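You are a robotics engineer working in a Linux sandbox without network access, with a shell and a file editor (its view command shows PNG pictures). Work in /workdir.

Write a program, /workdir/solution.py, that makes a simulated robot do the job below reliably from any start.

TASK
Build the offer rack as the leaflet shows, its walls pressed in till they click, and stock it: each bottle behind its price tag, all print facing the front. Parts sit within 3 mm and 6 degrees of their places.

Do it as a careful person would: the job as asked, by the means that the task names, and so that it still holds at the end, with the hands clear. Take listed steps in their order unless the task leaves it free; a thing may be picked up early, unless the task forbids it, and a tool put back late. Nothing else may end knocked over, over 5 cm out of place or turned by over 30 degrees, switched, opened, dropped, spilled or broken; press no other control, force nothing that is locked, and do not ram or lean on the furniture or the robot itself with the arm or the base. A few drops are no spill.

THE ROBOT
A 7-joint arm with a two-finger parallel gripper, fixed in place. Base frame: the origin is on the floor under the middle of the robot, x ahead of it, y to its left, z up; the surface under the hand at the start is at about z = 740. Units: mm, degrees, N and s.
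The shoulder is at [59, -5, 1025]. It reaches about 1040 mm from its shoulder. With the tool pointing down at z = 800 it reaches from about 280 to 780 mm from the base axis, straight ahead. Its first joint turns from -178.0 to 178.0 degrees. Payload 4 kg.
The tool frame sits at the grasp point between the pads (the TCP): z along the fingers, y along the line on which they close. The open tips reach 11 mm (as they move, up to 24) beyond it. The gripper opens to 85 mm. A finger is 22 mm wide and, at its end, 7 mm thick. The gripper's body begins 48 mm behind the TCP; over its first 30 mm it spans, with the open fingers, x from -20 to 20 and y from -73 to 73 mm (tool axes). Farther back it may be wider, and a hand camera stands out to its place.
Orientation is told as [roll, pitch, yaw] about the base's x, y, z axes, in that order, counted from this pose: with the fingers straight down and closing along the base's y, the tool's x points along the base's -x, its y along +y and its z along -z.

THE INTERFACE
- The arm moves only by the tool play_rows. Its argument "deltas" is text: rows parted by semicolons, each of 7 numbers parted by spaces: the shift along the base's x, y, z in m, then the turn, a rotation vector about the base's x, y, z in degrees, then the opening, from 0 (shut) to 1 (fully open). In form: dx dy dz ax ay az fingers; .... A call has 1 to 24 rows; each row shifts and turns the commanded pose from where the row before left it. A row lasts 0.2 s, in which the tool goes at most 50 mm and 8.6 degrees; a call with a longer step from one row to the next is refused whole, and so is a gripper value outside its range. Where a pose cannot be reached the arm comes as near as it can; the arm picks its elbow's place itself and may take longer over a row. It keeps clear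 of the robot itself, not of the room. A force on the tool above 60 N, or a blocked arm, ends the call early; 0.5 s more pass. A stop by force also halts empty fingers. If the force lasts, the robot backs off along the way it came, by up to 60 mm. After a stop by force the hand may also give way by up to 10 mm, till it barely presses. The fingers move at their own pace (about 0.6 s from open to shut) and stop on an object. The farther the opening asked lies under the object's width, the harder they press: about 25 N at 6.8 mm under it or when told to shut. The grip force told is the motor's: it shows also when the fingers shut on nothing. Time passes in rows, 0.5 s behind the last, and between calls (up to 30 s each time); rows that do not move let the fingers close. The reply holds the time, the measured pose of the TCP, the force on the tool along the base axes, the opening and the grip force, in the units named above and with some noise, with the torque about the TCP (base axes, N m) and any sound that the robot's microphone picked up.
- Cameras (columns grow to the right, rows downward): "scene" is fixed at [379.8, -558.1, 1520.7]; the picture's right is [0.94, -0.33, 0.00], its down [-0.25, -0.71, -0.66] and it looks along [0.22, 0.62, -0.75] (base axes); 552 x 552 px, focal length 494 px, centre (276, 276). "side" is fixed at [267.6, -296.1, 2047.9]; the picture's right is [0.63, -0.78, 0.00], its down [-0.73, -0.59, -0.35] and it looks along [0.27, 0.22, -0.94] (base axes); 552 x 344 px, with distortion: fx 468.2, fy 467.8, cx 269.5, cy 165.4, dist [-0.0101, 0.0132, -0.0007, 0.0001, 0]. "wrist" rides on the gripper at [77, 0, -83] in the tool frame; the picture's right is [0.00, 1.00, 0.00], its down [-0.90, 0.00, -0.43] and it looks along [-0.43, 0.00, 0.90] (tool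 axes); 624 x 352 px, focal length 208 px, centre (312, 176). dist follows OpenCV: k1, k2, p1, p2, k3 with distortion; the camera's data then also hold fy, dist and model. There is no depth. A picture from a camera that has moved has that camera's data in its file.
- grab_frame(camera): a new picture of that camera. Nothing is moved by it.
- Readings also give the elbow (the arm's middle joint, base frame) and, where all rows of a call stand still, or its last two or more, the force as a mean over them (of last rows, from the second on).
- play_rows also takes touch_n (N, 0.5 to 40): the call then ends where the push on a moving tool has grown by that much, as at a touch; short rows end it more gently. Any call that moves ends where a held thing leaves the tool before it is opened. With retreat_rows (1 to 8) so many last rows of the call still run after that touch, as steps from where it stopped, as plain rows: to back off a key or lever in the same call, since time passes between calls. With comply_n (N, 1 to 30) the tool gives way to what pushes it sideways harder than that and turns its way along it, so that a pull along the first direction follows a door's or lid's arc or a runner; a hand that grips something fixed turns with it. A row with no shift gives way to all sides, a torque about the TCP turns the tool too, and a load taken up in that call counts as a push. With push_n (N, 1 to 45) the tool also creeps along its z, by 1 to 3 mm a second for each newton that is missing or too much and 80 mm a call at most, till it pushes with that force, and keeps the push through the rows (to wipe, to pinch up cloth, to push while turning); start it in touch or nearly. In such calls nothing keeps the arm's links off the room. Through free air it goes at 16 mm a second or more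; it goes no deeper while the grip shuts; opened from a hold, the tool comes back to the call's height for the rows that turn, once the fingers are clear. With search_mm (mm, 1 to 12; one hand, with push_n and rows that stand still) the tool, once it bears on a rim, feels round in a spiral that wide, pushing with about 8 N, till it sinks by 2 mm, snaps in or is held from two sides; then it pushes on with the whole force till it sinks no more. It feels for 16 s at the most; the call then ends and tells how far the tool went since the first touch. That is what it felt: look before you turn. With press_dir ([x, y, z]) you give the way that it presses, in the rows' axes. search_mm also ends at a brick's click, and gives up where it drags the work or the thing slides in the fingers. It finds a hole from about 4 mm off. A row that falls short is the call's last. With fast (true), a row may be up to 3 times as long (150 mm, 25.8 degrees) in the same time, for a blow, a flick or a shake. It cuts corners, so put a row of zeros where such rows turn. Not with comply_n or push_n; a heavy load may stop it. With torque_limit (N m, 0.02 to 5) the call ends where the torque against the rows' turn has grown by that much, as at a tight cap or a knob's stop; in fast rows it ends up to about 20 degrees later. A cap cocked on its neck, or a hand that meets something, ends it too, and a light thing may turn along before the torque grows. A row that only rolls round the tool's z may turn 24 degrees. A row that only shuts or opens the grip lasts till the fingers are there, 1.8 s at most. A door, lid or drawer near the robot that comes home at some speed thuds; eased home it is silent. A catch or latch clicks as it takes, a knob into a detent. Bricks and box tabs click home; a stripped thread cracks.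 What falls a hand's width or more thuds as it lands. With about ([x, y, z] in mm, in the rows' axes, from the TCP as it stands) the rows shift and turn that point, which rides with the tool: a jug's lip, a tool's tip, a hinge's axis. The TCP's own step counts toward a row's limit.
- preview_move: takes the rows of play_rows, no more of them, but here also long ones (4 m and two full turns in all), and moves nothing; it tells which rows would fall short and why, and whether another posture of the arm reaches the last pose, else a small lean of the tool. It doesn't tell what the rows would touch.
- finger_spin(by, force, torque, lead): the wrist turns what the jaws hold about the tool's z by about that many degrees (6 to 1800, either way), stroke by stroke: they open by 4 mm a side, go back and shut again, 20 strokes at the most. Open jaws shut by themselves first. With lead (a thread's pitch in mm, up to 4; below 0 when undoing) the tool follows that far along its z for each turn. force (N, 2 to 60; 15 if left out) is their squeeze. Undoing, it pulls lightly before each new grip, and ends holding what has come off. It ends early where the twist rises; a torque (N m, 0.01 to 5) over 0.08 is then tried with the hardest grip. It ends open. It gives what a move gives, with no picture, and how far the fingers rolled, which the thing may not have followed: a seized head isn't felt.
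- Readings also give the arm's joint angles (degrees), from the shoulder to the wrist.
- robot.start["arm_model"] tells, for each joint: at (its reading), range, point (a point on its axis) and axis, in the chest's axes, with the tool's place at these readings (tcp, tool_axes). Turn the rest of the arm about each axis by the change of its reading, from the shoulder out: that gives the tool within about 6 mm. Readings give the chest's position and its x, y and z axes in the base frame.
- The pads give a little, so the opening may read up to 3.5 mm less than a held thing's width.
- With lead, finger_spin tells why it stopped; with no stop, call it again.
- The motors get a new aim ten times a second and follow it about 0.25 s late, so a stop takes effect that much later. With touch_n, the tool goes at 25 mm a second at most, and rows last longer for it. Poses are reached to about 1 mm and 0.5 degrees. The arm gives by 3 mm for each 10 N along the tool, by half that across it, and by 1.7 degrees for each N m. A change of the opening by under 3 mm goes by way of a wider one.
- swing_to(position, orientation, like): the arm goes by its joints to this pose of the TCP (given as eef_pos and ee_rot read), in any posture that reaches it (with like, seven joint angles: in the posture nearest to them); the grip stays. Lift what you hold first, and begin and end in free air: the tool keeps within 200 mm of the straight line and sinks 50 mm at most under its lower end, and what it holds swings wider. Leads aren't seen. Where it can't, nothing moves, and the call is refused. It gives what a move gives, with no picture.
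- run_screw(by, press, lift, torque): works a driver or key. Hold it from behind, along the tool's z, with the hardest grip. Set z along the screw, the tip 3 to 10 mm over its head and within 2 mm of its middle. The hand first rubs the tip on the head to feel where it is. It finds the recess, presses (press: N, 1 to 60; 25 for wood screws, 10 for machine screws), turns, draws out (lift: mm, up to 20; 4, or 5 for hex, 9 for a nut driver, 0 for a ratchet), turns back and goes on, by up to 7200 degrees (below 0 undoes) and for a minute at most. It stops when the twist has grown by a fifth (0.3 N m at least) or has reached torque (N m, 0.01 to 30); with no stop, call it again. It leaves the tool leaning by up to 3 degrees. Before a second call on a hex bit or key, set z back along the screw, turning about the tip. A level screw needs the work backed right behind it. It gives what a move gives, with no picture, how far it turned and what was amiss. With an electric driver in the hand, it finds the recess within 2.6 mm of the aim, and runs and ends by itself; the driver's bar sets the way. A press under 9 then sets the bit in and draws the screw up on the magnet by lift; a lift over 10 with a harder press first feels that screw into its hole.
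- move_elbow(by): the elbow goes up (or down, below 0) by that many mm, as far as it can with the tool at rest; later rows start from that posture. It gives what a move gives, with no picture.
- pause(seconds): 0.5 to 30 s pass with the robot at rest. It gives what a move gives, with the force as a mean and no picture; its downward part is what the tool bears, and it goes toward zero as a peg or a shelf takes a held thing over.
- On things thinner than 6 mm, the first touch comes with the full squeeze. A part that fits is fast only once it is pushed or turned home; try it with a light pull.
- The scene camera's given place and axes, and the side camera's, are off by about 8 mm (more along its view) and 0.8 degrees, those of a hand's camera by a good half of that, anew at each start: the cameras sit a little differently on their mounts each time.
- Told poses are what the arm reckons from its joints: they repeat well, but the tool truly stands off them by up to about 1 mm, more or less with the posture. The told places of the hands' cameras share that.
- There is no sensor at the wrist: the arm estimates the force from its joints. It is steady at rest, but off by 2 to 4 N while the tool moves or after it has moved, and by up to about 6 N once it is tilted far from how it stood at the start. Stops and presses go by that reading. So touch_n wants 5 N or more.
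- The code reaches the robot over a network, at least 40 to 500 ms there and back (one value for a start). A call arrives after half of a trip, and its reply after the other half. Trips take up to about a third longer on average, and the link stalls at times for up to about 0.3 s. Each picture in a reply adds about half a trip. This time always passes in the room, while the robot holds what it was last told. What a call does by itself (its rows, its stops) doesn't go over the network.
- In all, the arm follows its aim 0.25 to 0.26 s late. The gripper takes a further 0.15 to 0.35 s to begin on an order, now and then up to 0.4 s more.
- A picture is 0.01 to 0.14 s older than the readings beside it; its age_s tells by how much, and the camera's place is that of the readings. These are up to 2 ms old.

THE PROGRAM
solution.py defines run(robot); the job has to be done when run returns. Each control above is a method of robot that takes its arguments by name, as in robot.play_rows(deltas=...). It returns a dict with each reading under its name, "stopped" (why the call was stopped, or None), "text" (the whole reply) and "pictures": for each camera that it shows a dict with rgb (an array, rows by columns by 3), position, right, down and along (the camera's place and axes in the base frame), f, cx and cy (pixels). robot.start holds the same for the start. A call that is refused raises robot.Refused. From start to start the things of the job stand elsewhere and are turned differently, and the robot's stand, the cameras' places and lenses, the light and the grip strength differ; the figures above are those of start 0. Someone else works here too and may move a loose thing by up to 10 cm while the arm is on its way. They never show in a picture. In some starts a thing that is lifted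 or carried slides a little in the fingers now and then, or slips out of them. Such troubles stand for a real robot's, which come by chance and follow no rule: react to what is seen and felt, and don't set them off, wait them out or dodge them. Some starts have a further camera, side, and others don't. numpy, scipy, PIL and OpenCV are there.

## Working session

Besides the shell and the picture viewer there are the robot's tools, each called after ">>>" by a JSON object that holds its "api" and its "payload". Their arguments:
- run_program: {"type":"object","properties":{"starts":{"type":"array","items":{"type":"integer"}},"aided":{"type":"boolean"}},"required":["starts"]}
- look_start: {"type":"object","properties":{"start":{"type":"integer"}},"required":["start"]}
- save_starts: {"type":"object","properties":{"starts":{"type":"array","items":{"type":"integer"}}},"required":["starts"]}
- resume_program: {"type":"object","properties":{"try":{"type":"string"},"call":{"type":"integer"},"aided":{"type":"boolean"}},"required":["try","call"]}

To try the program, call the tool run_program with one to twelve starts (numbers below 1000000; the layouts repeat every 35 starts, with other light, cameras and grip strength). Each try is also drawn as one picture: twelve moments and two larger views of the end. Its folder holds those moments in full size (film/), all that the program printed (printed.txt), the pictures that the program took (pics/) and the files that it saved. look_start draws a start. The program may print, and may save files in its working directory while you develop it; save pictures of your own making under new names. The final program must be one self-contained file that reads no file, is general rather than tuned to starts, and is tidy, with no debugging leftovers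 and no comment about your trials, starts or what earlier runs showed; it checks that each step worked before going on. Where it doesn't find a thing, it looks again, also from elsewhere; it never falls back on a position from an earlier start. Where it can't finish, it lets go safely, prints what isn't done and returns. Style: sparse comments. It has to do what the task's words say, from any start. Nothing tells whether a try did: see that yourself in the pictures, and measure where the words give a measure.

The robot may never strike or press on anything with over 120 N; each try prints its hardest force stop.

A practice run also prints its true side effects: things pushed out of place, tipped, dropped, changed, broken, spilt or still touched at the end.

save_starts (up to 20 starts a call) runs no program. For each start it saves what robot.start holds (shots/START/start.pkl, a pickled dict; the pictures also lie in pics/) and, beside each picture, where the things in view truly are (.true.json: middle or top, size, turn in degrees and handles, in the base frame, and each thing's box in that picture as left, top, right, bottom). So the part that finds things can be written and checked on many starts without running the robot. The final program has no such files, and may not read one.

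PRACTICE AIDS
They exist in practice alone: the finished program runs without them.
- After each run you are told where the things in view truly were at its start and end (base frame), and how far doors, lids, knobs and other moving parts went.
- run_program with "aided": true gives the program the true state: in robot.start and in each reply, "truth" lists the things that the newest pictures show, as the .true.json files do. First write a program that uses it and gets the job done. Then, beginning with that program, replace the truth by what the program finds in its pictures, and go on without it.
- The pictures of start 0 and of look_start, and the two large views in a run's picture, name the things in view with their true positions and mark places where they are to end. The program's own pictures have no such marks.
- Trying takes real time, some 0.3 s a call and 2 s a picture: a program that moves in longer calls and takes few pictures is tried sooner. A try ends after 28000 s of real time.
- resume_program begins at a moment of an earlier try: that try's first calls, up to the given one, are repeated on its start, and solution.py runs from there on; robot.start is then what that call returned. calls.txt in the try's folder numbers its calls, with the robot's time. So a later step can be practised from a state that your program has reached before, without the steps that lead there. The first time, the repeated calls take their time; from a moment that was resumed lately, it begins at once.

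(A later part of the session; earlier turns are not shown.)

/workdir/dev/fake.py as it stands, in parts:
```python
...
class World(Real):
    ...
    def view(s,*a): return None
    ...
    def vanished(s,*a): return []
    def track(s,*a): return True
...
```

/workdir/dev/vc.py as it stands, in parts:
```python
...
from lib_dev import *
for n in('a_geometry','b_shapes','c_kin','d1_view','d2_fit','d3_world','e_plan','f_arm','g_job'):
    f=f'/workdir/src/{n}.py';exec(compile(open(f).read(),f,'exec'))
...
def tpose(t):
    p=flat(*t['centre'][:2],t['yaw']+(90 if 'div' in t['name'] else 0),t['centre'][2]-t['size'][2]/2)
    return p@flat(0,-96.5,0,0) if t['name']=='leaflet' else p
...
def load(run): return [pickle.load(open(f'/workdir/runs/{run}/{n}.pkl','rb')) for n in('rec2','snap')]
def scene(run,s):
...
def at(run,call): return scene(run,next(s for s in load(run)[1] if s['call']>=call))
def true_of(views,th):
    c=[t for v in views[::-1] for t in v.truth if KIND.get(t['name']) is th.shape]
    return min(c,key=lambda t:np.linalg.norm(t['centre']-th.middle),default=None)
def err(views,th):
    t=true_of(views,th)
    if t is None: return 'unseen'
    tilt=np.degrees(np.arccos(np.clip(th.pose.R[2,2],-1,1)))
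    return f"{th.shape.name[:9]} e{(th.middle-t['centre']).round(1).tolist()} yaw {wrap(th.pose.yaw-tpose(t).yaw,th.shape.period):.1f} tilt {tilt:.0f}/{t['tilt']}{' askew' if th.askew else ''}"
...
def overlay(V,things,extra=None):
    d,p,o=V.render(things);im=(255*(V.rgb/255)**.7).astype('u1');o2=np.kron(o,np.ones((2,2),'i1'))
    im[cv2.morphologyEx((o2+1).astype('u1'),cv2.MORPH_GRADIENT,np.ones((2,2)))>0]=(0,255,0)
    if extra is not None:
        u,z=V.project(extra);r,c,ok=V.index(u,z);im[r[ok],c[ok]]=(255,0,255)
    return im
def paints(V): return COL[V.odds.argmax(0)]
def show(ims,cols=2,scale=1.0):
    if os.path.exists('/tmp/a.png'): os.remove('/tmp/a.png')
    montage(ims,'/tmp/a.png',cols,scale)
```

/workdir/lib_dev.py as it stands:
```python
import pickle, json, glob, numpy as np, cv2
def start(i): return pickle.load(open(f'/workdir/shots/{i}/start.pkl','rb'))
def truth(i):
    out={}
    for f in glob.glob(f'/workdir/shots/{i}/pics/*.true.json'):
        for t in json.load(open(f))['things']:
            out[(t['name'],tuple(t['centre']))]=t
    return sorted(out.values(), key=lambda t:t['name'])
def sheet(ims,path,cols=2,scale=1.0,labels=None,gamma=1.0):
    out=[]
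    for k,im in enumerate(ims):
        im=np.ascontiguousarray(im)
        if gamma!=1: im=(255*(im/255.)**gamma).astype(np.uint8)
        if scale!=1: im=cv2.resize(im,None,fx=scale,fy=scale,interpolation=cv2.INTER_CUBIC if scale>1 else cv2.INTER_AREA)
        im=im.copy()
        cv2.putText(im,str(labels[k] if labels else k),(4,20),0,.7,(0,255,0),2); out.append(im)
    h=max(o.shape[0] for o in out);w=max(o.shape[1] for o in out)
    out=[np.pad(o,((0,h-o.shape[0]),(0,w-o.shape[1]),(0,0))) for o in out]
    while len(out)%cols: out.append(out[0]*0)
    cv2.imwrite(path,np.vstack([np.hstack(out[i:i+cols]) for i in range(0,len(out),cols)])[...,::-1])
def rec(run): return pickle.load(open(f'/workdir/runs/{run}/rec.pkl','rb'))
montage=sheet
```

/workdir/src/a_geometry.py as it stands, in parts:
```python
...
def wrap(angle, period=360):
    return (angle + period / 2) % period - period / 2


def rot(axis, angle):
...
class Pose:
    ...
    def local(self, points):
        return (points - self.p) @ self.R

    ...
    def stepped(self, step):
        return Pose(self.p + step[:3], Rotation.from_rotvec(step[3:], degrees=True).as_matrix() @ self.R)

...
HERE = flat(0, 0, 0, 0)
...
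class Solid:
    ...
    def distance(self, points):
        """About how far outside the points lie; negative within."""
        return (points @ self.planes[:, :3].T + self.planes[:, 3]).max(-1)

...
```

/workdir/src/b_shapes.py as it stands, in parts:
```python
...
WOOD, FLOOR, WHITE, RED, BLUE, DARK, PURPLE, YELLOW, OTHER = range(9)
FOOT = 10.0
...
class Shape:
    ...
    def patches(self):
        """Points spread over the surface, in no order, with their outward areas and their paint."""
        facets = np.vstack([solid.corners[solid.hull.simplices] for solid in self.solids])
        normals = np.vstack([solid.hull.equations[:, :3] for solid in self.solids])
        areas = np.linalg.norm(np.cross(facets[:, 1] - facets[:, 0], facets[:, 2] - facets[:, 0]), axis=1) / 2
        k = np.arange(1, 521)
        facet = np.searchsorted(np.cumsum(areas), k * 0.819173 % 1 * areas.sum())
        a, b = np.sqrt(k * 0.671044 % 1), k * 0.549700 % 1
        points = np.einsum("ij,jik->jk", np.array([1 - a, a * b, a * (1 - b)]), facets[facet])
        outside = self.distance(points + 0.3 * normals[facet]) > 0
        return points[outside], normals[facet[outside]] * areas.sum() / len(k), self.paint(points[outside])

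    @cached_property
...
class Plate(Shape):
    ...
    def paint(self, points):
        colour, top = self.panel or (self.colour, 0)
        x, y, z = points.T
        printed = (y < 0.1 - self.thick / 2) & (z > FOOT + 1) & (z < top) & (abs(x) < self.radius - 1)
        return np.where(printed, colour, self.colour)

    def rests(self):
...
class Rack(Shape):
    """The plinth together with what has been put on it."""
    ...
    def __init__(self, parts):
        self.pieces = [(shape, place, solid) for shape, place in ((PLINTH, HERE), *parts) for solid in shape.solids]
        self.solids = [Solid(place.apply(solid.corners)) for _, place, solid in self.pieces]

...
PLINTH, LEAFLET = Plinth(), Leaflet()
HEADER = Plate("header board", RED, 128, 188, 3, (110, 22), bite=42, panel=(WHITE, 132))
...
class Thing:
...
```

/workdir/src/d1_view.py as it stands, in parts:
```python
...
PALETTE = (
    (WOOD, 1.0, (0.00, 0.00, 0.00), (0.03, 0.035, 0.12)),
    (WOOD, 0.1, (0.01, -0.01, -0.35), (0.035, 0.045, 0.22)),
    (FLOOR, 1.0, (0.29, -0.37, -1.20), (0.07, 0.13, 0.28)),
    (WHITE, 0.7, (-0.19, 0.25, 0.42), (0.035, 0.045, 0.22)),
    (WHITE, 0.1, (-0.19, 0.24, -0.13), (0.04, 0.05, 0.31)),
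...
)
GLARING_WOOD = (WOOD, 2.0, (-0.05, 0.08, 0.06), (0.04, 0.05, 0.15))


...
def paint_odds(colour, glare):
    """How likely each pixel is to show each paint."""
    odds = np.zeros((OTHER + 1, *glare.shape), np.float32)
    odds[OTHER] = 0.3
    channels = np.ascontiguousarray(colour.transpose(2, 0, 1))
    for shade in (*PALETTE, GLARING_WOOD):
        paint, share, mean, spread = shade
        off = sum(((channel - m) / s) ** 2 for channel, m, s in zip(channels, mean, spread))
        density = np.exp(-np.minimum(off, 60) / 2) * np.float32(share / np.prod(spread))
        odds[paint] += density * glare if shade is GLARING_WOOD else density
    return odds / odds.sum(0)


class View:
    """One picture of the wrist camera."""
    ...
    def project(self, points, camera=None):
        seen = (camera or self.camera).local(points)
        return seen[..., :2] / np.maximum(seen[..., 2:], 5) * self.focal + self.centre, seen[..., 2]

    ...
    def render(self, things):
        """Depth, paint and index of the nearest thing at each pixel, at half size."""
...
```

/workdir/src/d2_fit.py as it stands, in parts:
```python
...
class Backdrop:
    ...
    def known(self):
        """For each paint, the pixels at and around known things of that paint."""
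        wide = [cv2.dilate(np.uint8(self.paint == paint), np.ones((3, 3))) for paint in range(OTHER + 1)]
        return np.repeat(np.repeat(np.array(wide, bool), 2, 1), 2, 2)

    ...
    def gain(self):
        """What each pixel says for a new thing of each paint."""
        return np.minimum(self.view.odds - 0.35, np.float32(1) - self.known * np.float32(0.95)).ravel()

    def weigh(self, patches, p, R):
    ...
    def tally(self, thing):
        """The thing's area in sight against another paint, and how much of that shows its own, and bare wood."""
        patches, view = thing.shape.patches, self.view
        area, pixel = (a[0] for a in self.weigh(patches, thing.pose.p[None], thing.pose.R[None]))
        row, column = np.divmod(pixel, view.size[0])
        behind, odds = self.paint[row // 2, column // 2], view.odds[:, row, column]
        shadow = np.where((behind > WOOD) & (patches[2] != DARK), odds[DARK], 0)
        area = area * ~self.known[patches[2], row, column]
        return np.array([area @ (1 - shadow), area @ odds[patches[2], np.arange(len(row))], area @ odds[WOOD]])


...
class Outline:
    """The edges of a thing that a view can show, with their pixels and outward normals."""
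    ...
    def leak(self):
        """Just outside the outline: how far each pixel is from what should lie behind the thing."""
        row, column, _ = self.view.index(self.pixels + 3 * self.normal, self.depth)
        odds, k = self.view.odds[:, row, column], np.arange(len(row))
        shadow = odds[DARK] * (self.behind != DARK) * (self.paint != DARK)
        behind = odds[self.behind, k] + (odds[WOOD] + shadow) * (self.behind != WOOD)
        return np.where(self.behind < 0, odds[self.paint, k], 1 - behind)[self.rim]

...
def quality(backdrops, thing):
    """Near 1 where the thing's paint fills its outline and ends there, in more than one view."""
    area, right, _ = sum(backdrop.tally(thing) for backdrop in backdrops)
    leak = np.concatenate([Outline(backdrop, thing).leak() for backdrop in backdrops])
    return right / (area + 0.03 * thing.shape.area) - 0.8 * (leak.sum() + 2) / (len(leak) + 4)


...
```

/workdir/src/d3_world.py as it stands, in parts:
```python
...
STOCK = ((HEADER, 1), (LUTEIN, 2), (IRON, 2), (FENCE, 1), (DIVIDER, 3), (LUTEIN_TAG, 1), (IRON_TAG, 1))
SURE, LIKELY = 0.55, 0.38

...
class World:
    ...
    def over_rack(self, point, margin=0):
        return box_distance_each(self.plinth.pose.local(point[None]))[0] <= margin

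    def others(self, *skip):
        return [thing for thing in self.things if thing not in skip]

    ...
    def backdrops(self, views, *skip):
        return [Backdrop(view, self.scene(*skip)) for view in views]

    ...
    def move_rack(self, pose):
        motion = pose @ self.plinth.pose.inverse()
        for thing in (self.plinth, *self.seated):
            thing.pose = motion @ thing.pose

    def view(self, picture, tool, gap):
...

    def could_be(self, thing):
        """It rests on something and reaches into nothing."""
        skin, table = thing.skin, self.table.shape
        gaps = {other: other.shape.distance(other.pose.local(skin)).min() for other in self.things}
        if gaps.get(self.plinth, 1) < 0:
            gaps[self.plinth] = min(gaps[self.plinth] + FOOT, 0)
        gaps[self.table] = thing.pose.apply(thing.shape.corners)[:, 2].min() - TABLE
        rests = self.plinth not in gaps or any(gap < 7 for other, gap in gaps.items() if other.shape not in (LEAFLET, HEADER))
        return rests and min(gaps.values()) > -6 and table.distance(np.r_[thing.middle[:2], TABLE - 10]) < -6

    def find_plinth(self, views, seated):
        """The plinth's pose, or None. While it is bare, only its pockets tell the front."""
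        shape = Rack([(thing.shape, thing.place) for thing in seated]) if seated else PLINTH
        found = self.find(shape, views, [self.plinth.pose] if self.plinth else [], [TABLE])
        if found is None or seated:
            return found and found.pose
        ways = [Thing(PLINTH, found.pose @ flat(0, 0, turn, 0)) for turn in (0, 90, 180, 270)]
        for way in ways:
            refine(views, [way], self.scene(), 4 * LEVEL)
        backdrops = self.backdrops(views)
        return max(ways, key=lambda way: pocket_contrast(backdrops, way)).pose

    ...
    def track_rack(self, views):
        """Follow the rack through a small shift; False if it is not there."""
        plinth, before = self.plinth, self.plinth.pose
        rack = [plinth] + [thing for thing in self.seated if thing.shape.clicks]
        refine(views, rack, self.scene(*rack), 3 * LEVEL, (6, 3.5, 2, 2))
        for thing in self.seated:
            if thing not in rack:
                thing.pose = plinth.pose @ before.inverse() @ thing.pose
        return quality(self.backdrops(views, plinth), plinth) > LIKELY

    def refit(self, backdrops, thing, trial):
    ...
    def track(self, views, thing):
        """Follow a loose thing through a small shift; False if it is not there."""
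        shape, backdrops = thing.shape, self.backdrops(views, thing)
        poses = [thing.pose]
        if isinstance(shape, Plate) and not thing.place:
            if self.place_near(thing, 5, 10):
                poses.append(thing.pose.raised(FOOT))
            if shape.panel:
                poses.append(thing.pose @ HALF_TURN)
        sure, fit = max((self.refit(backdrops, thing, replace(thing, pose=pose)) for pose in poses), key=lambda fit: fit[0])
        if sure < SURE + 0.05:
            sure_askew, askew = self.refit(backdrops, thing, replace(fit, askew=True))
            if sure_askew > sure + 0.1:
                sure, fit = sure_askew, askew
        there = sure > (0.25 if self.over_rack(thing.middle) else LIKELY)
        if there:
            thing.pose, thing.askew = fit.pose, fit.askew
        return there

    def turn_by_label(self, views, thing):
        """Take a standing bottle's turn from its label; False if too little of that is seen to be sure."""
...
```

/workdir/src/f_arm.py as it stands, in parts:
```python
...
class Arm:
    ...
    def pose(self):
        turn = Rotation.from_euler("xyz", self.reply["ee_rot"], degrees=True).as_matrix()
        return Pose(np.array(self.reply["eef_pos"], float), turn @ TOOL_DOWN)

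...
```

```bash
cd /workdir; python3 - <<'EOF'
def sub(f,a,b):
    p=f'/workdir/src/{f}.py';s=open(p).read();assert s.count(a)==1,(f,a,s.count(a));open(p,'w').write(s.replace(a,b))
sub('d3_world','''        for thing in (self.plinth, *self.seated):
            thing.pose = motion @ thing.pose
''','''        for thing in self.seated:
            thing.pose = motion @ thing.pose
        self.plinth.pose = pose
''')
EOF
for r in 103 104 105 106; do echo == $r; grep -n -B2 -E 'MISHAP in (confirm|take|advance)' runs/013_start$r/log.txt | grep -E 'MISHAP|PIC|ACCEPT|examined' | cut -c1-120 | uniq -f 1 | head -14; done
cat > /tmp/t.py <<'EOF'
exec(open('/workdir/dev/vc.py').read())
ims=[]
w,V,th,held=at('013_start102',262);print(th.shape.name,w.tally(V,th),quality(w.backdrops(V,th),th));ims+=[overlay(V[0],w.things),paints(V[0])]
S=[s for s in load('013_start103')[1] if s['kind']=='confirm' and s['things'][s['thing']][0]=='iron price tag' and s['things'][s['thing']][1][0][2]>745]
w,V,th,held=scene('013_start103',S[0]);print(S[0]['call'],w.tally(V,th),quality(w.backdrops(V,th),th))
for v in V: ims+=[overlay(v,w.things),paints(v)]
show(ims)
EOF
python3 /tmp/t.py
```

```text
== 103
232:# MISHAP in advance the divider did not go into its place
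345-# examined 2 iron price tag at [344, 253, 760] e[4.4, -4.5, -10.2] yaw 1.3 tilt 19/0 askew
346-# ACCEPT 5 1 False off [3.6, -0.6, -9.2] 1.8 true ([0.1, 0.2, 0.0], 0, 0)
347:# MISHAP in advance the iron price tag cannot be reached
400-294 PIC
401:# MISHAP in confirm the iron price tag is not where it was
402-# MISHAP in examine the iron price tag is not where it was
403:# MISHAP in advance the iron price tag is not where it was
457-327 PIC
458:# MISHAP in confirm the iron price tag is not where it was
459-# MISHAP in examine the iron price tag is not where it was
460:# MISHAP in advance the iron price tag is not where it was
493-348 PIC
494:# MISHAP in confirm the iron price tag is not where it was
== 104
176:# MISHAP in advance the divider slipped out of the fingers
239-172 PIC
240:# MISHAP in confirm the divider is not where it was
241-# MISHAP in examine the divider is not where it was
242:# MISHAP in advance the divider is not where it was
271-190 PIC
272:# MISHAP in confirm the divider is not where it was
273-# MISHAP in examine the divider is not where it was
274:# MISHAP in advance the divider is not where it was
305-210 PIC
306:# MISHAP in confirm the divider is not where it was
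307-# MISHAP in examine the divider is not where it was
308:# MISHAP in advance the divider is not where it was
338-229 PIC
== 105
141:# MISHAP in advance the divider did not go into its place
224:# MISHAP in advance the divider slipped out of the fingers
352-# examined 2 iron price tag at [442, 72, 763] e[1.2, -2.6, -6.6] yaw 0.7 tilt 19/0 askew
353-# ACCEPT 5 1 False off [1.9, -4.0, -5.6] 0.3 true ([0.1, 0.3, 0.0], 0, 0)
354:# MISHAP in advance the iron price tag cannot be reached
564-421 PIC
565:# MISHAP in confirm the plinth is not where it was
566:# MISHAP in advance the plinth is not where it was
620-466 PIC
621:# MISHAP in confirm the plinth is not where it was
622:# MISHAP in advance the plinth is not where it was
672:# MISHAP in advance the lutein bottle slipped out of the fingers
717-542 PIC
718:# MISHAP in confirm the plinth is not where it was
== 106
272-# examined 2 iron price tag at [599, 268, 760] e[2.0, 3.8, -9.6] yaw -0.6 tilt 18/0 askew
273-# ACCEPT 5 1 False off [1.9, -1.9, -8.7] -0.6 true ([0.1, -0.4, 0.0], 0, 0)
274:# MISHAP in advance the iron price tag cannot be reached
331-250 PIC
332:# MISHAP in confirm the plinth is not where it was
333:# MISHAP in advance the plinth is not where it was
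416-314 PIC
417:# MISHAP in confirm the plinth is not where it was
418:# MISHAP in advance the plinth is not where it was
475-358 PIC
476:# MISHAP in confirm the plinth is not where it was
477:# MISHAP in advance the plinth is not where it was
532-400 PIC
533:# MISHAP in confirm the plinth is not where it was
plinth [0.13 0.07 0.  ] 0.3155487530971444
262 [0.32 0.18 0.01] 0.34203289022787964
```

View /tmp/a.png

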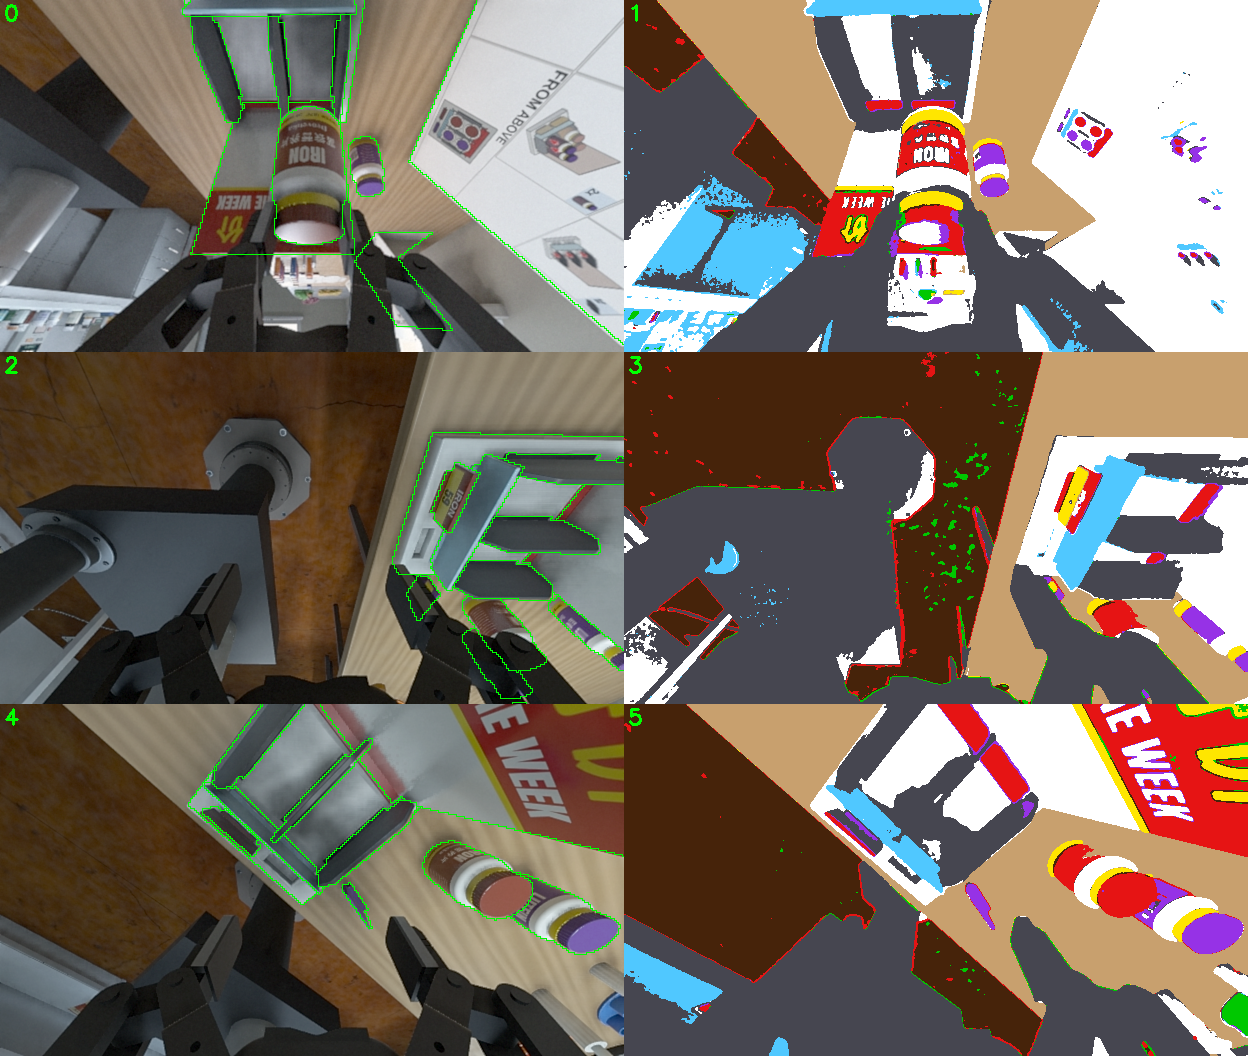

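```bash
cd /workdir; sed -n 170,242p runs/013_start104/log.txt | grep -v PIC | grep -E '^#|slipped|left|thud' | cut -c1-150 | head -24; cat > /tmp/t.py <<'EOF'
exec(open('/workdir/dev/vc.py').read())
ims=[]
w,V,th,held=at('013_start104',172);print(th.shape.name,err(V,th),w.tally(V,th),quality(w.backdrops(V,th),th),[x.shape.name for x in w.vanished(V[-1:])])
for v in V: ims+=[overlay(v,w.things),paints(v)]
show(ims)
EOF
python3 /tmp/t.py
```

```text
# took divider cost 0.1 gap 22 foot False tipped False
# MISHAP in advance the divider slipped out of the fingers
127 t265.2 withdraw<recover<complete  [517.0, 506.2, 828.3] [-0.2, -7.8, -15.5] F[-0.1, -2.1, -0.1] g0.0/32.0 q[51, 60, 0, 48, 8, 69, 111]  stopped in
# found 6 missing [] 
#   leaflet unseen 
#   plinth at [546, 297, 751] e[-0.2, -0.2, -0.0] yaw -0.1 tilt 0/0 
#   leaflet unseen 
#   lutein bottle at [651, 138, 782] e[-0.9, 0.5, 0.5] yaw 0.6 tilt 0/0 
#   lutein bottle at [475, -9, 782] e[-1.5, 0.0, 0.5] yaw -0.9 tilt 0/0 
#   iron bottle at [599, 23, 782] e[-0.4, 0.4, 0.5] yaw -2.3 tilt 0/0 
#   iron bottle at [495, 96, 782] e[-0.3, 0.6, 0.5] yaw -0.9 tilt 0/0 
#   divider at [492, 589, 768] e[-0.4, 1.2, 0.0] yaw -0.8 tilt 0/0 
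#   divider at [552, 529, 745] e[-0.0, 1.4, 0.6] yaw 0.0 tilt 95/95 
#   lutein price tag at [381, 155, 758] e[-0.5, 0.4, 0.0] yaw 0.1 tilt 0/0 
#   iron price tag at [340, 35, 758] e[-0.7, 0.2, 0.0] yaw -0.4 tilt 0/0
# confirm 2 divider at [492, 588, 768] e[-0.4, 0.5, 0.0] yaw -0.4 tilt 0/0
# examined 2 divider at [492, 588, 768] e[-0.4, 0.5, 0.0] yaw -0.4 tilt 0/0
# confirm 3 divider at [492, 588, 768] e[-0.4, 0.4, 0.0] yaw -0.5 tilt 0/0
# took divider cost 0.6 gap 22 foot False tipped False
# confirm 1 plinth at [546, 297, 751] e[-0.3, -0.1, -0.0] yaw -0.1 tilt 0/0
# MISHAP in confirm the divider is not where it was
# MISHAP in examine the divider is not where it was
# MISHAP in advance the divider is not where it was
divider divider e[-0.0, 1.4, 0.6] yaw 0.0 tilt 95/95 [0.77 0.3  0.02] 0.3324028910592585 []
```

View /tmp/a.png

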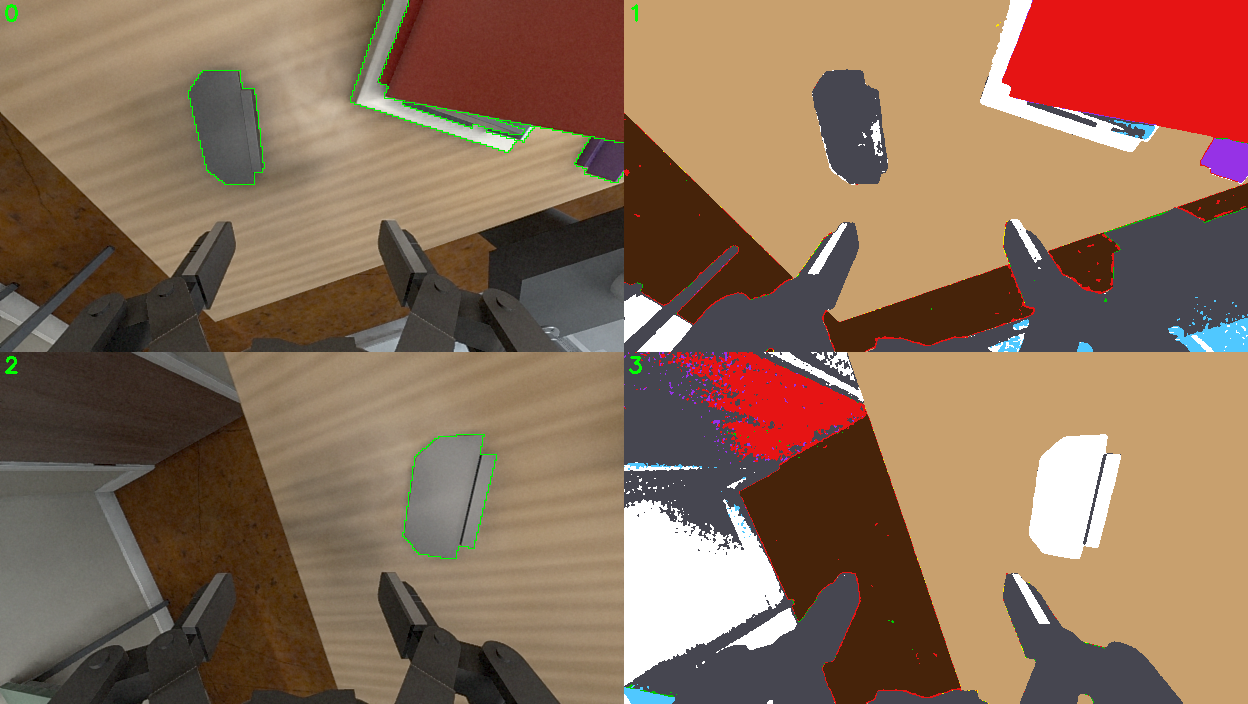

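```bash
cd /workdir; python3 - <<'EOF'
def sub(f,a,b):
    p=f'/workdir/src/{f}.py';s=open(p).read();assert s.count(a)==1,(f,a,s.count(a));open(p,'w').write(s.replace(a,b))
sub('d1_view','''GLARING_WOOD = (WOOD, 2.0, (-0.05, 0.08, 0.06), (0.04, 0.05, 0.15))
''','''# Further shades for level faces that are seen from straight above, and how narrow their glare is.
GLARING = (((WOOD, 2.0, (-0.05, 0.08, 0.06), (0.04, 0.05, 0.15)), 1.0),
           ((DARK, 2.0, (-0.13, 0.17, -0.12), (0.04, 0.05, 0.17)), 0.3))
''')
sub('d1_view','''    for shade in (*PALETTE, GLARING_WOOD):
        paint, share, mean, spread = shade
''','''    for (paint, share, mean, spread), narrow in (*product(PALETTE, [0]), *GLARING):
''')
sub('d1_view','odds[paint] += density * glare if shade is GLARING_WOOD else density','odds[paint] += density * glare ** narrow if narrow else density')
sub('d2_fit','''        return np.minimum(self.view.odds - 0.35, np.float32(1) - self.known * np.float32(0.95)).ravel()
''','''        return np.minimum(self.view.odds - 0.35 * self.telling, np.float32(1) - self.known * np.float32(0.95)).ravel()

    @cached_property
    def telling(self):
        """For each paint, how far each pixel can speak against it: shade between things and glare on grey do not."""
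        odds, behind = self.view.odds, np.repeat(np.repeat(self.paint, 2, 0), 2, 1)
        telling = np.repeat(1 - odds[DARK:DARK + 1] * (behind > WOOD), len(odds), 0)
        telling[WHITE], telling[DARK] = 1 - odds[DARK], 1 - odds[WHITE] * (behind == WOOD)
        return telling
''')
sub('d2_fit','''        behind, odds = self.paint[row // 2, column // 2], view.odds[:, row, column]
        shadow = np.where((behind > WOOD) & (patches[2] != DARK), odds[DARK], 0)
        area = area * ~self.known[patches[2], row, column]
        return np.array([area @ (1 - shadow), area @ odds[patches[2], np.arange(len(row))], area @ odds[WOOD]])
''','''        own = patches[2], row, column
        return np.array([self.telling[own], view.odds[own], view.odds[WOOD, row, column]]) @ (area * ~self.known[own])
''')
sub('b_shapes','''        printed = (y < 0.1 - self.thick / 2) & (z > FOOT + 1) & (z < top) & (abs(x) < self.radius - 1)
        return np.where(printed, colour, self.colour)
''','''        printed = (y < 0.1 - self.thick / 2) & (z > FOOT + 1) & (abs(x) < self.radius - 1)
        title = printed & (abs(x) < 0.65 * self.radius) & (z < self.height - 1) & bool(self.panel)
        return np.where(printed & (z < top), colour, np.where(title, OTHER, self.colour))
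''')
sub('b_shapes','''        outside = self.distance(points + 0.3 * normals[facet]) > 0
        return points[outside], normals[facet[outside]] * areas.sum() / len(k), self.paint(points[outside])
''','''        plain = (self.distance(points + 0.3 * normals[facet]) > 0) & (self.paint(points) != OTHER)
        return points[plain], normals[facet[plain]] * areas.sum() / len(k), self.paint(points[plain])
''')
EOF
cat > dev/w1.py <<'EOF'
exec(open('/workdir/dev/vc.py').read())
def rq(w,V):
    rack=[w.plinth]+[t for t in w.seated if t.shape.clicks]
    comp=Thing(Rack([(t.shape,t.place) for t in rack[1:]]),w.plinth.pose)
    B=w.backdrops(V,*rack);t=sum(b.tally(comp) for b in B)
    return quality(w.backdrops(V,w.plinth),w.plinth),quality(B,comp),t[2]/t[0]
rng=np.random.default_rng(1);T=[];M={10:[],20:[],70:[]}
for run in sys.argv[1:]:
    for s in load(run)[1]:
        if s['kind']=='confirm' and s['things'][s['thing']][0]=='plinth':
            w,V,th,held=scene(run,s);w.track_rack(V);q=rq(w,V);t=true_of(V,th)
            e=np.linalg.norm(th.middle-t['centre']) if t else -1
            T.append((*q,e))
            if q[1]<0.5 or e>2.2: print(run,s['call'],held and held.shape.name,np.array(q),err(V,th))
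            p0=w.plinth.pose
            for d in M:
                w.move_rack(p0.stepped(np.r_[rot(2,rng.uniform(0,360))@(d,0,0),0,0,rng.normal()*d/8]));w.track_rack(V)
                if np.linalg.norm(w.plinth.pose.p-p0.p)>4: M[d].append(rq(w,V))
print('true',len(T));print(np.percentile(T,(0,5,50,95,100),axis=0))
for d in M: print(d,len(M[d]));print(np.percentile(M[d],(0,5,25,50,75,95,100),axis=0).T)
EOF
OMP_NUM_THREADS=1 python3 dev/w1.py 013_start10{1,2,3,4,5,6}
```

```text
013_start106 251 lutein price tag [0.32 0.48 0.01] plinth e[-0.6, -0.6, -0.0] yaw 0.4 tilt 0/0
013_start106 315 lutein price tag [0.32 0.48 0.01] plinth e[-0.7, -0.5, -0.0] yaw 0.4 tilt 0/0
013_start106 359 lutein price tag [0.27 0.45 0.01] plinth e[-0.8, -0.8, -0.0] yaw 0.3 tilt 0/0
013_start106 401 lutein price tag [0.3  0.47 0.01] plinth e[-0.5, -1.3, -0.0] yaw 0.5 tilt 0/0
013_start106 445 lutein price tag [0.31 0.48 0.01] plinth e[-0.7, -0.9, -0.0] yaw 0.3 tilt 0/0
013_start106 487 lutein price tag [0.29 0.45 0.01] plinth e[-0.7, -0.7, -0.0] yaw 0.4 tilt 0/0
true 59
[[0.27 0.45 0.   0.18]
 [0.31 0.48 0.   0.27]
 [0.61 0.62 0.01 0.81]
 [0.81 0.81 0.02 1.36]
 [0.85 0.85 0.03 1.55]]
10 36
[[-0.26 -0.19  0.13  0.28  0.55  0.66  0.71]
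 [-0.07  0.07  0.21  0.32  0.51  0.58  0.66]
 [ 0.    0.    0.02  0.04  0.06  0.09  0.11]]
20 59
[[-0.44 -0.36  0.01  0.2   0.38  0.62  0.7 ]
 [-0.16 -0.08  0.08  0.19  0.32  0.58  0.7 ]
 [ 0.    0.    0.04  0.09  0.15  0.26  0.41]]
70 59
[[-0.72 -0.5  -0.31 -0.09  0.08  0.19  0.35]
 [-0.41 -0.31 -0.18 -0.08 -0.02  0.15  0.29]
 [ 0.    0.    0.21  0.42  0.51  0.61  0.78]]
```

```bash
cd /workdir; python3 - <<'EOF'
def sub(f,a,b):
    p=f'/workdir/src/{f}.py';s=open(p).read();assert s.count(a)==1,(f,a,s.count(a));open(p,'w').write(s.replace(a,b))
sub('d3_world','''        return quality(self.backdrops(views, plinth), plinth) > LIKELY
''','''        return quality(self.backdrops(views, *rack), Thing(Rack(rack[1:]), plinth.pose)) > PRESENT
''')
sub('d3_world','SURE, LIKELY = 0.55, 0.38','SURE, LIKELY, PRESENT = 0.55, 0.38, 0.3')
sub('d3_world','Rack([(thing.shape, thing.place) for thing in seated]) if seated','Rack(seated) if seated')
sub('b_shapes','''        self.pieces = [(shape, place, solid) for shape, place in ((PLINTH, HERE), *parts) for solid in shape.solids]
''','''        parts = Thing(PLINTH, HERE, HERE), *parts
        self.pieces = [(part.shape, part.place, solid) for part in parts for solid in part.shape.solids]
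''')
sub('d3_world','''    def could_be(self, thing):
        """It rests on something and reaches into nothing."""
        skin, table = thing.skin, self.table.shape
        gaps = {other: other.shape.distance(other.pose.local(skin)).min() for other in self.things}''','''    def could_be(self, thing, *skip):
        """It rests on something and reaches into nothing."""
        skin, table = thing.skin, self.table.shape
        gaps = {other: other.shape.distance(other.pose.local(skin)).min() for other in self.others(*skip)}''')
sub('d3_world','if sure_askew > sure + 0.1:','if sure_askew > sure + 0.1 and self.could_be(askew, thing):')
sub('d3_world','there = sure > (0.25 if self.over_rack(thing.middle) else LIKELY)','there = sure > (PRESENT if self.over_rack(thing.middle) else LIKELY)')
EOF
cat > dev/w2.py <<'EOF'
exec(open('/workdir/dev/vc.py').read())
from collections import defaultdict
G=defaultdict(list)
for run in sys.argv[1:]:
    for s in load(run)[1]:
        if s['kind']=='confirm' and s['things'][s['thing']][0]!='plinth':
            w,V,th,held=scene(run,s);t=true_of(V,th);e0=err(V,th);inr=w.over_rack(th.middle)
            if inr: w.track_rack(V)
            ok=w.track(V,th);q=quality(w.backdrops(V,th),th);w.turn_by_label(V,th)
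            e=np.linalg.norm((th.middle-t['centre'])[:3]) if t else 99
            dy=abs(wrap(th.pose.yaw-tpose(t).yaw,th.shape.period)) if t and t['tilt']<5 else 0
            if not ok or e>2.5 or dy>4 or th.askew or q<0.5: print(run[-3:],s['call'],ok,f'q{q:.2f}',e0,'->',err(V,th))
            else: G[type(th.shape).__name__,th.shape.clicks,bool(inr)].append((q,e,dy))
for k in G: print(k,len(G[k]),np.percentile(G[k],(0,10,50,90,100),axis=0).T.round(2).tolist())
EOF
export OMP_NUM_THREADS=1; python3 dev/w2.py 013_start10{1,2,3,4} > /tmp/o1 & python3 dev/w2.py 013_start10{5,6} > /tmp/o2; wait; cat /tmp/o1 /tmp/o2 | cut -c1-190
```

```text
101 196 True q0.40 iron pric e[1.2, 0.6, -0.0] yaw 0.2 tilt 0/0 -> iron pric e[0.3, 0.5, -0.0] yaw 0.0 tilt 0/0
101 231 True q0.47 lutein pr e[0.7, 1.0, -0.0] yaw 0.1 tilt 0/0 -> lutein pr e[0.2, 0.7, -0.0] yaw 0.5 tilt 0/0
101 290 True q0.43 iron bott e[0.6, -0.0, -0.5] yaw 1.2 tilt 0/0 -> iron bott e[1.1, 1.1, -0.5] yaw 0.3 tilt 0/0
101 391 True q0.45 lutein bo e[0.1, -0.3, -0.5] yaw 0.3 tilt 0/0 -> lutein bo e[0.5, 0.8, -0.5] yaw -0.1 tilt 0/0
101 397 True q0.48 iron pric e[0.2, 0.3, -0.0] yaw 0.1 tilt 0/0 -> iron pric e[0.1, 0.7, -0.0] yaw -0.1 tilt 0/0
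101 408 True q0.43 iron bott e[0.4, -0.3, -0.5] yaw 1.1 tilt 0/0 -> iron bott e[1.2, 1.4, -0.5] yaw -2.8 tilt 0/0
101 412 True q0.46 iron bott e[1.8, 1.1, -0.5] yaw 0.2 tilt 0/0 -> iron bott e[0.9, 1.5, -0.5] yaw 0.7 tilt 0/0
101 416 True q0.49 lutein bo e[0.1, 1.1, -0.5] yaw -0.8 tilt 0/0 -> lutein bo e[0.7, 0.5, -0.5] yaw 1.6 tilt 0/0
101 420 True q0.49 lutein bo e[0.7, 0.7, -0.5] yaw -0.0 tilt 0/0 -> lutein bo e[0.3, 0.4, -0.5] yaw 0.4 tilt 0/0
102 202 True q0.33 iron pric e[-0.8, 0.6, -0.0] yaw -0.2 tilt 0/0 -> iron pric e[-0.5, 0.2, -0.0] yaw -0.3 tilt 0/0
103 262 True q0.37 iron pric e[0.9, 0.0, -0.0] yaw -1.0 tilt 0/0 -> iron pric e[-0.7, -1.0, -0.0] yaw 1.4 tilt 0/0
103 295 False q0.27 iron pric e[465.7, -792.9, -12.0] yaw 123.8 tilt 0/0 -> iron pric e[465.7, -792.9, -12.0] yaw 123.8 tilt 0/0
103 328 False q0.25 iron pric e[466.2, -791.6, -12.0] yaw 121.5 tilt 0/0 -> iron pric e[466.2, -791.6, -12.0] yaw 121.5 tilt 0/0
103 349 False q0.07 iron pric e[469.1, -796.1, -12.0] yaw 105.4 tilt 0/0 -> iron pric e[469.1, -796.1, -12.0] yaw 105.4 tilt 0/0
103 369 False q0.07 iron pric e[466.3, -790.0, -12.0] yaw 121.5 tilt 0/0 -> iron pric e[466.3, -790.0, -12.0] yaw 121.5 tilt 0/0
103 389 False q0.14 iron pric e[468.8, -791.5, -12.0] yaw 102.3 tilt 0/0 -> iron pric e[468.8, -791.5, -12.0] yaw 102.3 tilt 0/0
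103 407 False q0.14 iron pric e[468.6, -791.1, -12.0] yaw 104.9 tilt 0/0 -> iron pric e[468.6, -791.1, -12.0] yaw 104.9 tilt 0/0
('Plate', True, False) 49 [[0.65, 0.69, 0.83, 0.87, 0.88], [0.28, 0.49, 0.98, 1.37, 1.76], [0.0, 0.0, 0.28, 0.68, 0.77]]
('Plate', False, False) 10 [[0.66, 0.67, 0.75, 0.79, 0.8], [0.6, 0.64, 0.98, 1.57, 1.59], [0.02, 0.03, 0.43, 0.93, 1.1]]
('Bottle', False, False) 16 [[0.52, 0.55, 0.69, 0.72, 0.74], [0.51, 0.55, 0.9, 1.35, 1.47], [0.0, 0.14, 0.82, 1.34, 1.94]]
('Bottle', False, True) 2 [[0.58, 0.58, 0.6, 0.61, 0.62], [0.73, 0.78, 0.97, 1.16, 1.21], [0.76, 0.78, 0.88, 0.97, 1.0]]
('Plate', False, True) 2 [[0.53, 0.54, 0.61, 0.68, 0.69], [0.58, 0.61, 0.72, 0.82, 0.85], [0.52, 0.52, 0.53, 0.53, 0.53]]
105 259 True q0.37 iron pric e[-1.2, -1.9, -0.0] yaw 1.1 tilt 0/0 -> iron pric e[-0.7, 0.4, -0.0] yaw 1.3 tilt 0/0
105 278 True q0.36 iron pric e[0.3, -0.7, 0.0] yaw 1.0 tilt 0/0 -> iron pric e[0.2, 0.2, 0.0] yaw 0.4 tilt 0/0
105 312 True q0.49 lutein pr e[-0.3, -0.5, -0.0] yaw 0.4 tilt 0/0 -> lutein pr e[-0.4, -0.1, -0.0] yaw 1.3 tilt 0/0
105 401 True q0.45 iron bott e[-0.8, 0.5, -0.5] yaw -0.5 tilt 0/0 -> iron bott e[-1.0, 0.0, -0.5] yaw -1.3 tilt 0/0
105 723 True q0.55 iron pric e[110.5, -77.6, -12.0] yaw 179.8 tilt 0/0 -> iron pric e[111.5, -78.3, -9.9] yaw 179.3 tilt 15/0 askew
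105 746 True q0.45 iron pric e[110.6, -77.6, -12.0] yaw 178.1 tilt 0/0 -> iron pric e[107.6, -84.0, -6.3] yaw 168.7 tilt 34/0 askew
105 763 True q0.51 iron pric e[52.3, -7.8, 80.9] yaw 132.6 tilt 100/0 -> iron pric e[55.5, -7.1, 72.5] yaw 139.9 tilt 90/0 askew
105 795 True q0.46 iron pric e[450.4, -238.0, 24.9] yaw 32.7 tilt 158/0 askew -> iron pric e[447.6, -233.1, 25.8] yaw 26.9 tilt 159/0 askew
106 211 True q0.43 iron pric e[-0.0, -0.4, -0.0] yaw 0.2 tilt 0/0 -> iron pric e[0.1, 0.1, -0.0] yaw -0.1 tilt 0/0
106 229 True q0.40 iron pric e[0.4, 1.0, 0.0] yaw 0.5 tilt 0/0 -> iron pric e[-0.6, 0.3, 0.0] yaw 0.0 tilt 0/0
('Plate', True, False) 24 [[0.66, 0.69, 0.83, 0.86, 0.87], [0.18, 0.31, 0.65, 1.06, 1.26], [0.0, 0.04, 0.38, 0.71, 0.79]]
('Plate', False, False) 23 [[0.58, 0.63, 0.75, 0.79, 0.9], [0.06, 0.16, 0.68, 1.27, 1.38], [0.0, 0.0, 0.27, 1.23, 2.5]]
('Bottle', False, False) 22 [[0.53, 0.66, 0.71, 0.76, 0.77], [0.54, 0.55, 0.77, 1.14, 1.63], [0.0, 0.0, 0.56, 1.06, 1.29]]
('Bottle', False, True) 3 [[0.5, 0.5, 0.52, 0.53, 0.54], [0.65, 0.74, 1.14, 1.17, 1.17], [0.6, 0.63, 0.77, 0.81, 0.83]]
```

```bash
cd /workdir; cat > /tmp/t.py <<'EOF'
exec(open('/workdir/dev/vc.py').read())
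ims=[]
for run,c in (('102',202),('103',262),('105',259),('101',290),('101',196)):
    w,V,th,held=at('013_start'+run,c);w.track_rack(V);w.track(V,th);B=w.backdrops(V,th)
    for b in B:
        o=Outline(b,th);lk=o.leak();beh=o.behind[o.rim]
        print(run,b.tally(th)/th.shape.area,len(lk),{int(k):(int((beh==k).sum()),round(float(lk[beh==k].mean()),2)) for k in np.unique(beh)})
        u=b.view.project(th.middle)[0].astype(int);x0,y0=max(0,u[0]-75),max(0,u[1]-55)
        ims+=[im[y0:y0+110,x0:x0+150] for im in((255*(b.view.rgb/255)**.7).astype('u1'),paints(b.view))]
show(ims,4,2)
EOF
python3 /tmp/t.py
```

```text
102 [0.21 0.14 0.01] 50 {2: (27, 0.05), 4: (23, 0.05)}
102 [0.16 0.06 0.  ] 47 {0: (20, 0.73), 2: (27, 0.05)}
103 [0.22 0.14 0.  ] 48 {2: (23, 0.05), 4: (25, 0.14)}
103 [0.08 0.03 0.  ] 49 {0: (9, 1.0), 2: (40, 0.07)}
105 [0.22 0.14 0.01] 48 {2: (22, 0.0), 4: (26, 0.12)}
105 [0.09 0.04 0.  ] 48 {0: (16, 0.97), 2: (32, 0.01)}
101 [0.08 0.06 0.  ] 38 {2: (16, 0.04), 3: (6, 0.33), 5: (11, 0.01), 7: (5, 0.25)}
101 [0.05 0.03 0.  ] 53 {0: (1, 1.0), 2: (9, 0.02), 3: (1, 0.68), 5: (37, 0.15), 7: (5, 0.15)}
101 [0.21 0.15 0.  ] 50 {2: (26, 0.01), 4: (24, 0.01)}
101 [0.18 0.07 0.  ] 49 {0: (10, 1.0), 2: (39, 0.05)}
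```

View /tmp/a.png

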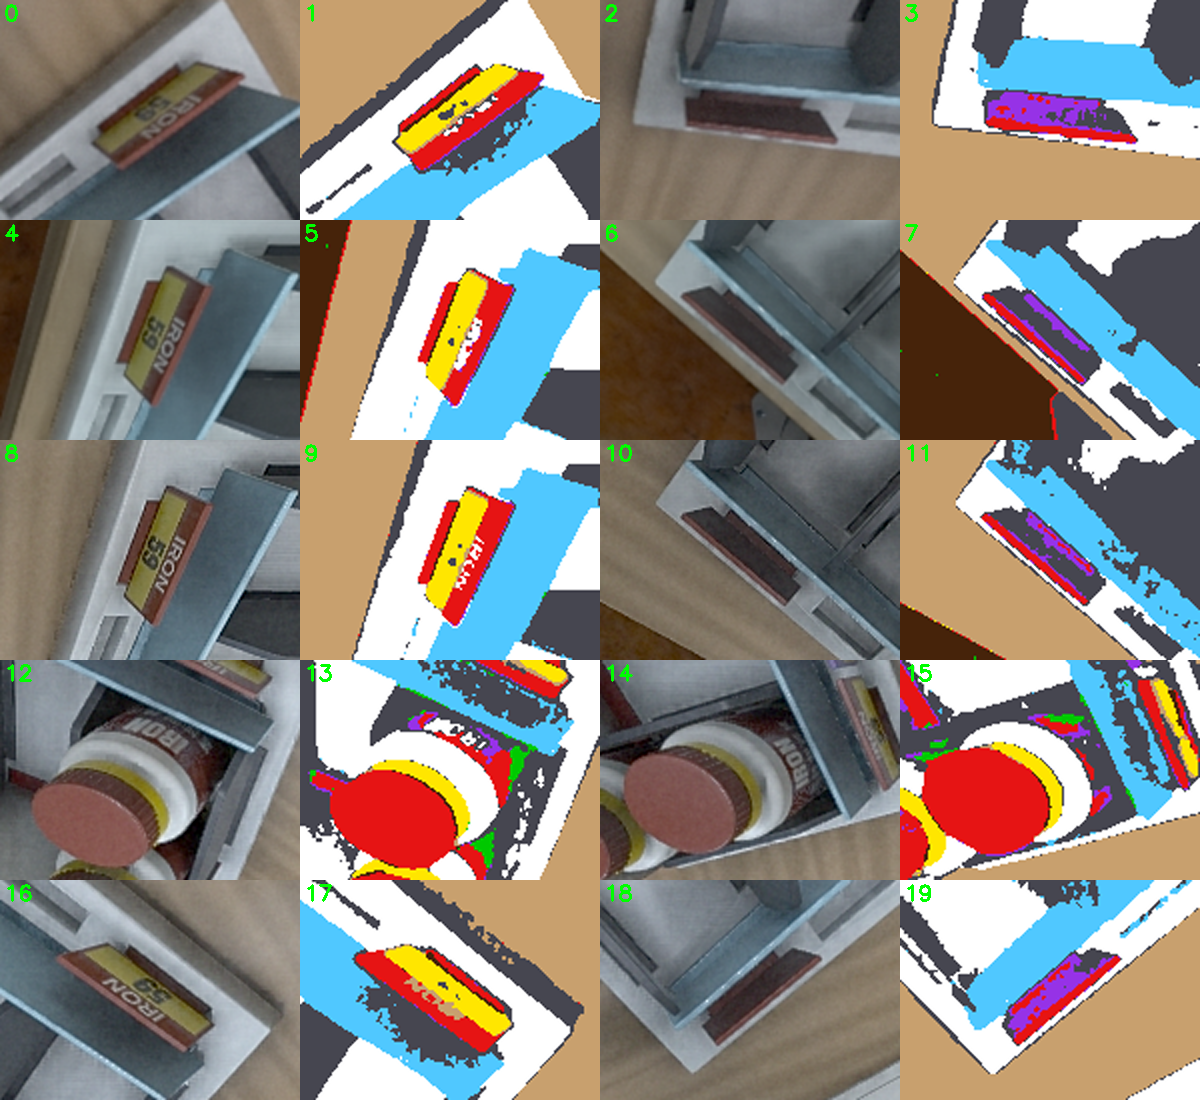

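```bash
cd /workdir; cat > /tmp/t.py <<'EOF'
exec(open('/workdir/dev/vc.py').read())
from collections import defaultdict
G=defaultdict(list)
orig=paint_odds
def paint_odds(c,g): paint_odds.c=c;return orig(c,g)
oi=View.__init__
def init(s,*a): oi(s,*a);s.col=paint_odds.c
View.__init__=init
for run in '101 102 103 105 106'.split():
    run='013_start'+run
    for s in load(run)[1]:
        if s['kind']=='confirm' and s['things'][s['thing']][0]!='plinth' and s['things'][s['thing']][1][0][2]>745:
            w,V,th,held=scene(run,s)
            if not w.over_rack(th.middle): continue
            w.track_rack(V);w.track(V,th)
            for v in V:
                d,p,o=v.render(w.things)
                for k,t in enumerate(w.things):
                    if t.shape.colour in(RED,PURPLE) and w.over_rack(t.middle) and t.shape is not HEADER:
                        m=cv2.erode(np.uint8((o==k)&(p==t.shape.colour)&v.open[::2,::2]),np.ones((3,3)))>0
                        c=v.col[::2,::2][m];od=v.odds[t.shape.colour,::2,::2][m]
                        G[t.shape.name,run[-3:]].append(np.c_[c,od,v.odds[DARK,::2,::2][m]])
for k in sorted(G):
    a=np.vstack(G[k]);bad=a[(a[:,3]<.5)&(a[:,2]<-.55)]
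    if len(bad)>5: print(k,len(a),len(bad),'dark',(bad[:,4]>.5).mean().round(2),np.percentile(bad[:,:3],(15,50,85),axis=0).T.round(2).tolist())
    good=a[(a[:,3]>.5)&(a[:,2]<-.55)]
    if 'lut' in k[0] and len(good): print('    good',len(good),np.percentile(good[:,:3],(5,50,95),axis=0).T.round(2).tolist())
EOF
OMP_NUM_THREADS=1 python3 /tmp/t.py
```

```text
('iron bottle', '101') 22262 3554 dark 0.34 [[-0.08, 0.06, 0.22], [-0.25, 0.19, 0.27], [-1.94, -1.2, -0.8]]
('iron bottle', '105') 9475 1585 dark 0.42 [[-0.12, 0.05, 0.28], [-0.17, 0.23, 0.28], [-1.82, -1.18, -0.73]]
('iron price tag', '101') 1111 457 dark 0.17 [[-0.02, 0.06, 0.13], [0.21, 0.24, 0.27], [-0.97, -0.83, -0.66]]
('iron price tag', '102') 506 395 dark 0.39 [[-0.01, 0.05, 0.12], [0.19, 0.22, 0.25], [-1.26, -1.1, -0.92]]
('iron price tag', '103') 196 163 dark 0.72 [[-0.05, -0.01, 0.05], [0.22, 0.23, 0.24], [-1.04, -0.97, -0.81]]
('iron price tag', '105') 1994 610 dark 0.71 [[-0.11, -0.04, 0.06], [0.2, 0.23, 0.27], [-1.02, -0.9, -0.77]]
('iron price tag', '106') 531 425 dark 0.76 [[-0.08, -0.01, 0.08], [0.25, 0.27, 0.29], [-1.79, -1.19, -1.01]]
('lutein bottle', '101') 19905 2456 dark 0.43 [[-0.21, -0.11, -0.0], [0.17, 0.42, 0.73], [-1.77, -1.09, -0.71]]
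    good 4508 [[-0.1, 0.03, 0.14], [0.44, 0.66, 0.89], [-1.29, -0.86, -0.6]]
    good 555 [[-0.15, -0.08, 0.16], [0.49, 0.64, 0.83], [-0.92, -0.69, -0.57]]
('lutein price tag', '102') 281 19 dark 0.42 [[-0.17, -0.15, -0.12], [0.43, 0.51, 0.62], [-1.14, -1.04, -0.83]]
    good 237 [[-0.14, -0.11, 0.05], [0.49, 0.55, 0.7], [-1.1, -0.92, -0.61]]
('lutein price tag', '105') 414 47 dark 0.49 [[-0.21, -0.2, -0.18], [0.41, 0.47, 0.54], [-0.95, -0.81, -0.73]]
    good 144 [[-0.17, -0.12, 0.12], [0.49, 0.56, 0.83], [-0.96, -0.83, -0.58]]
```

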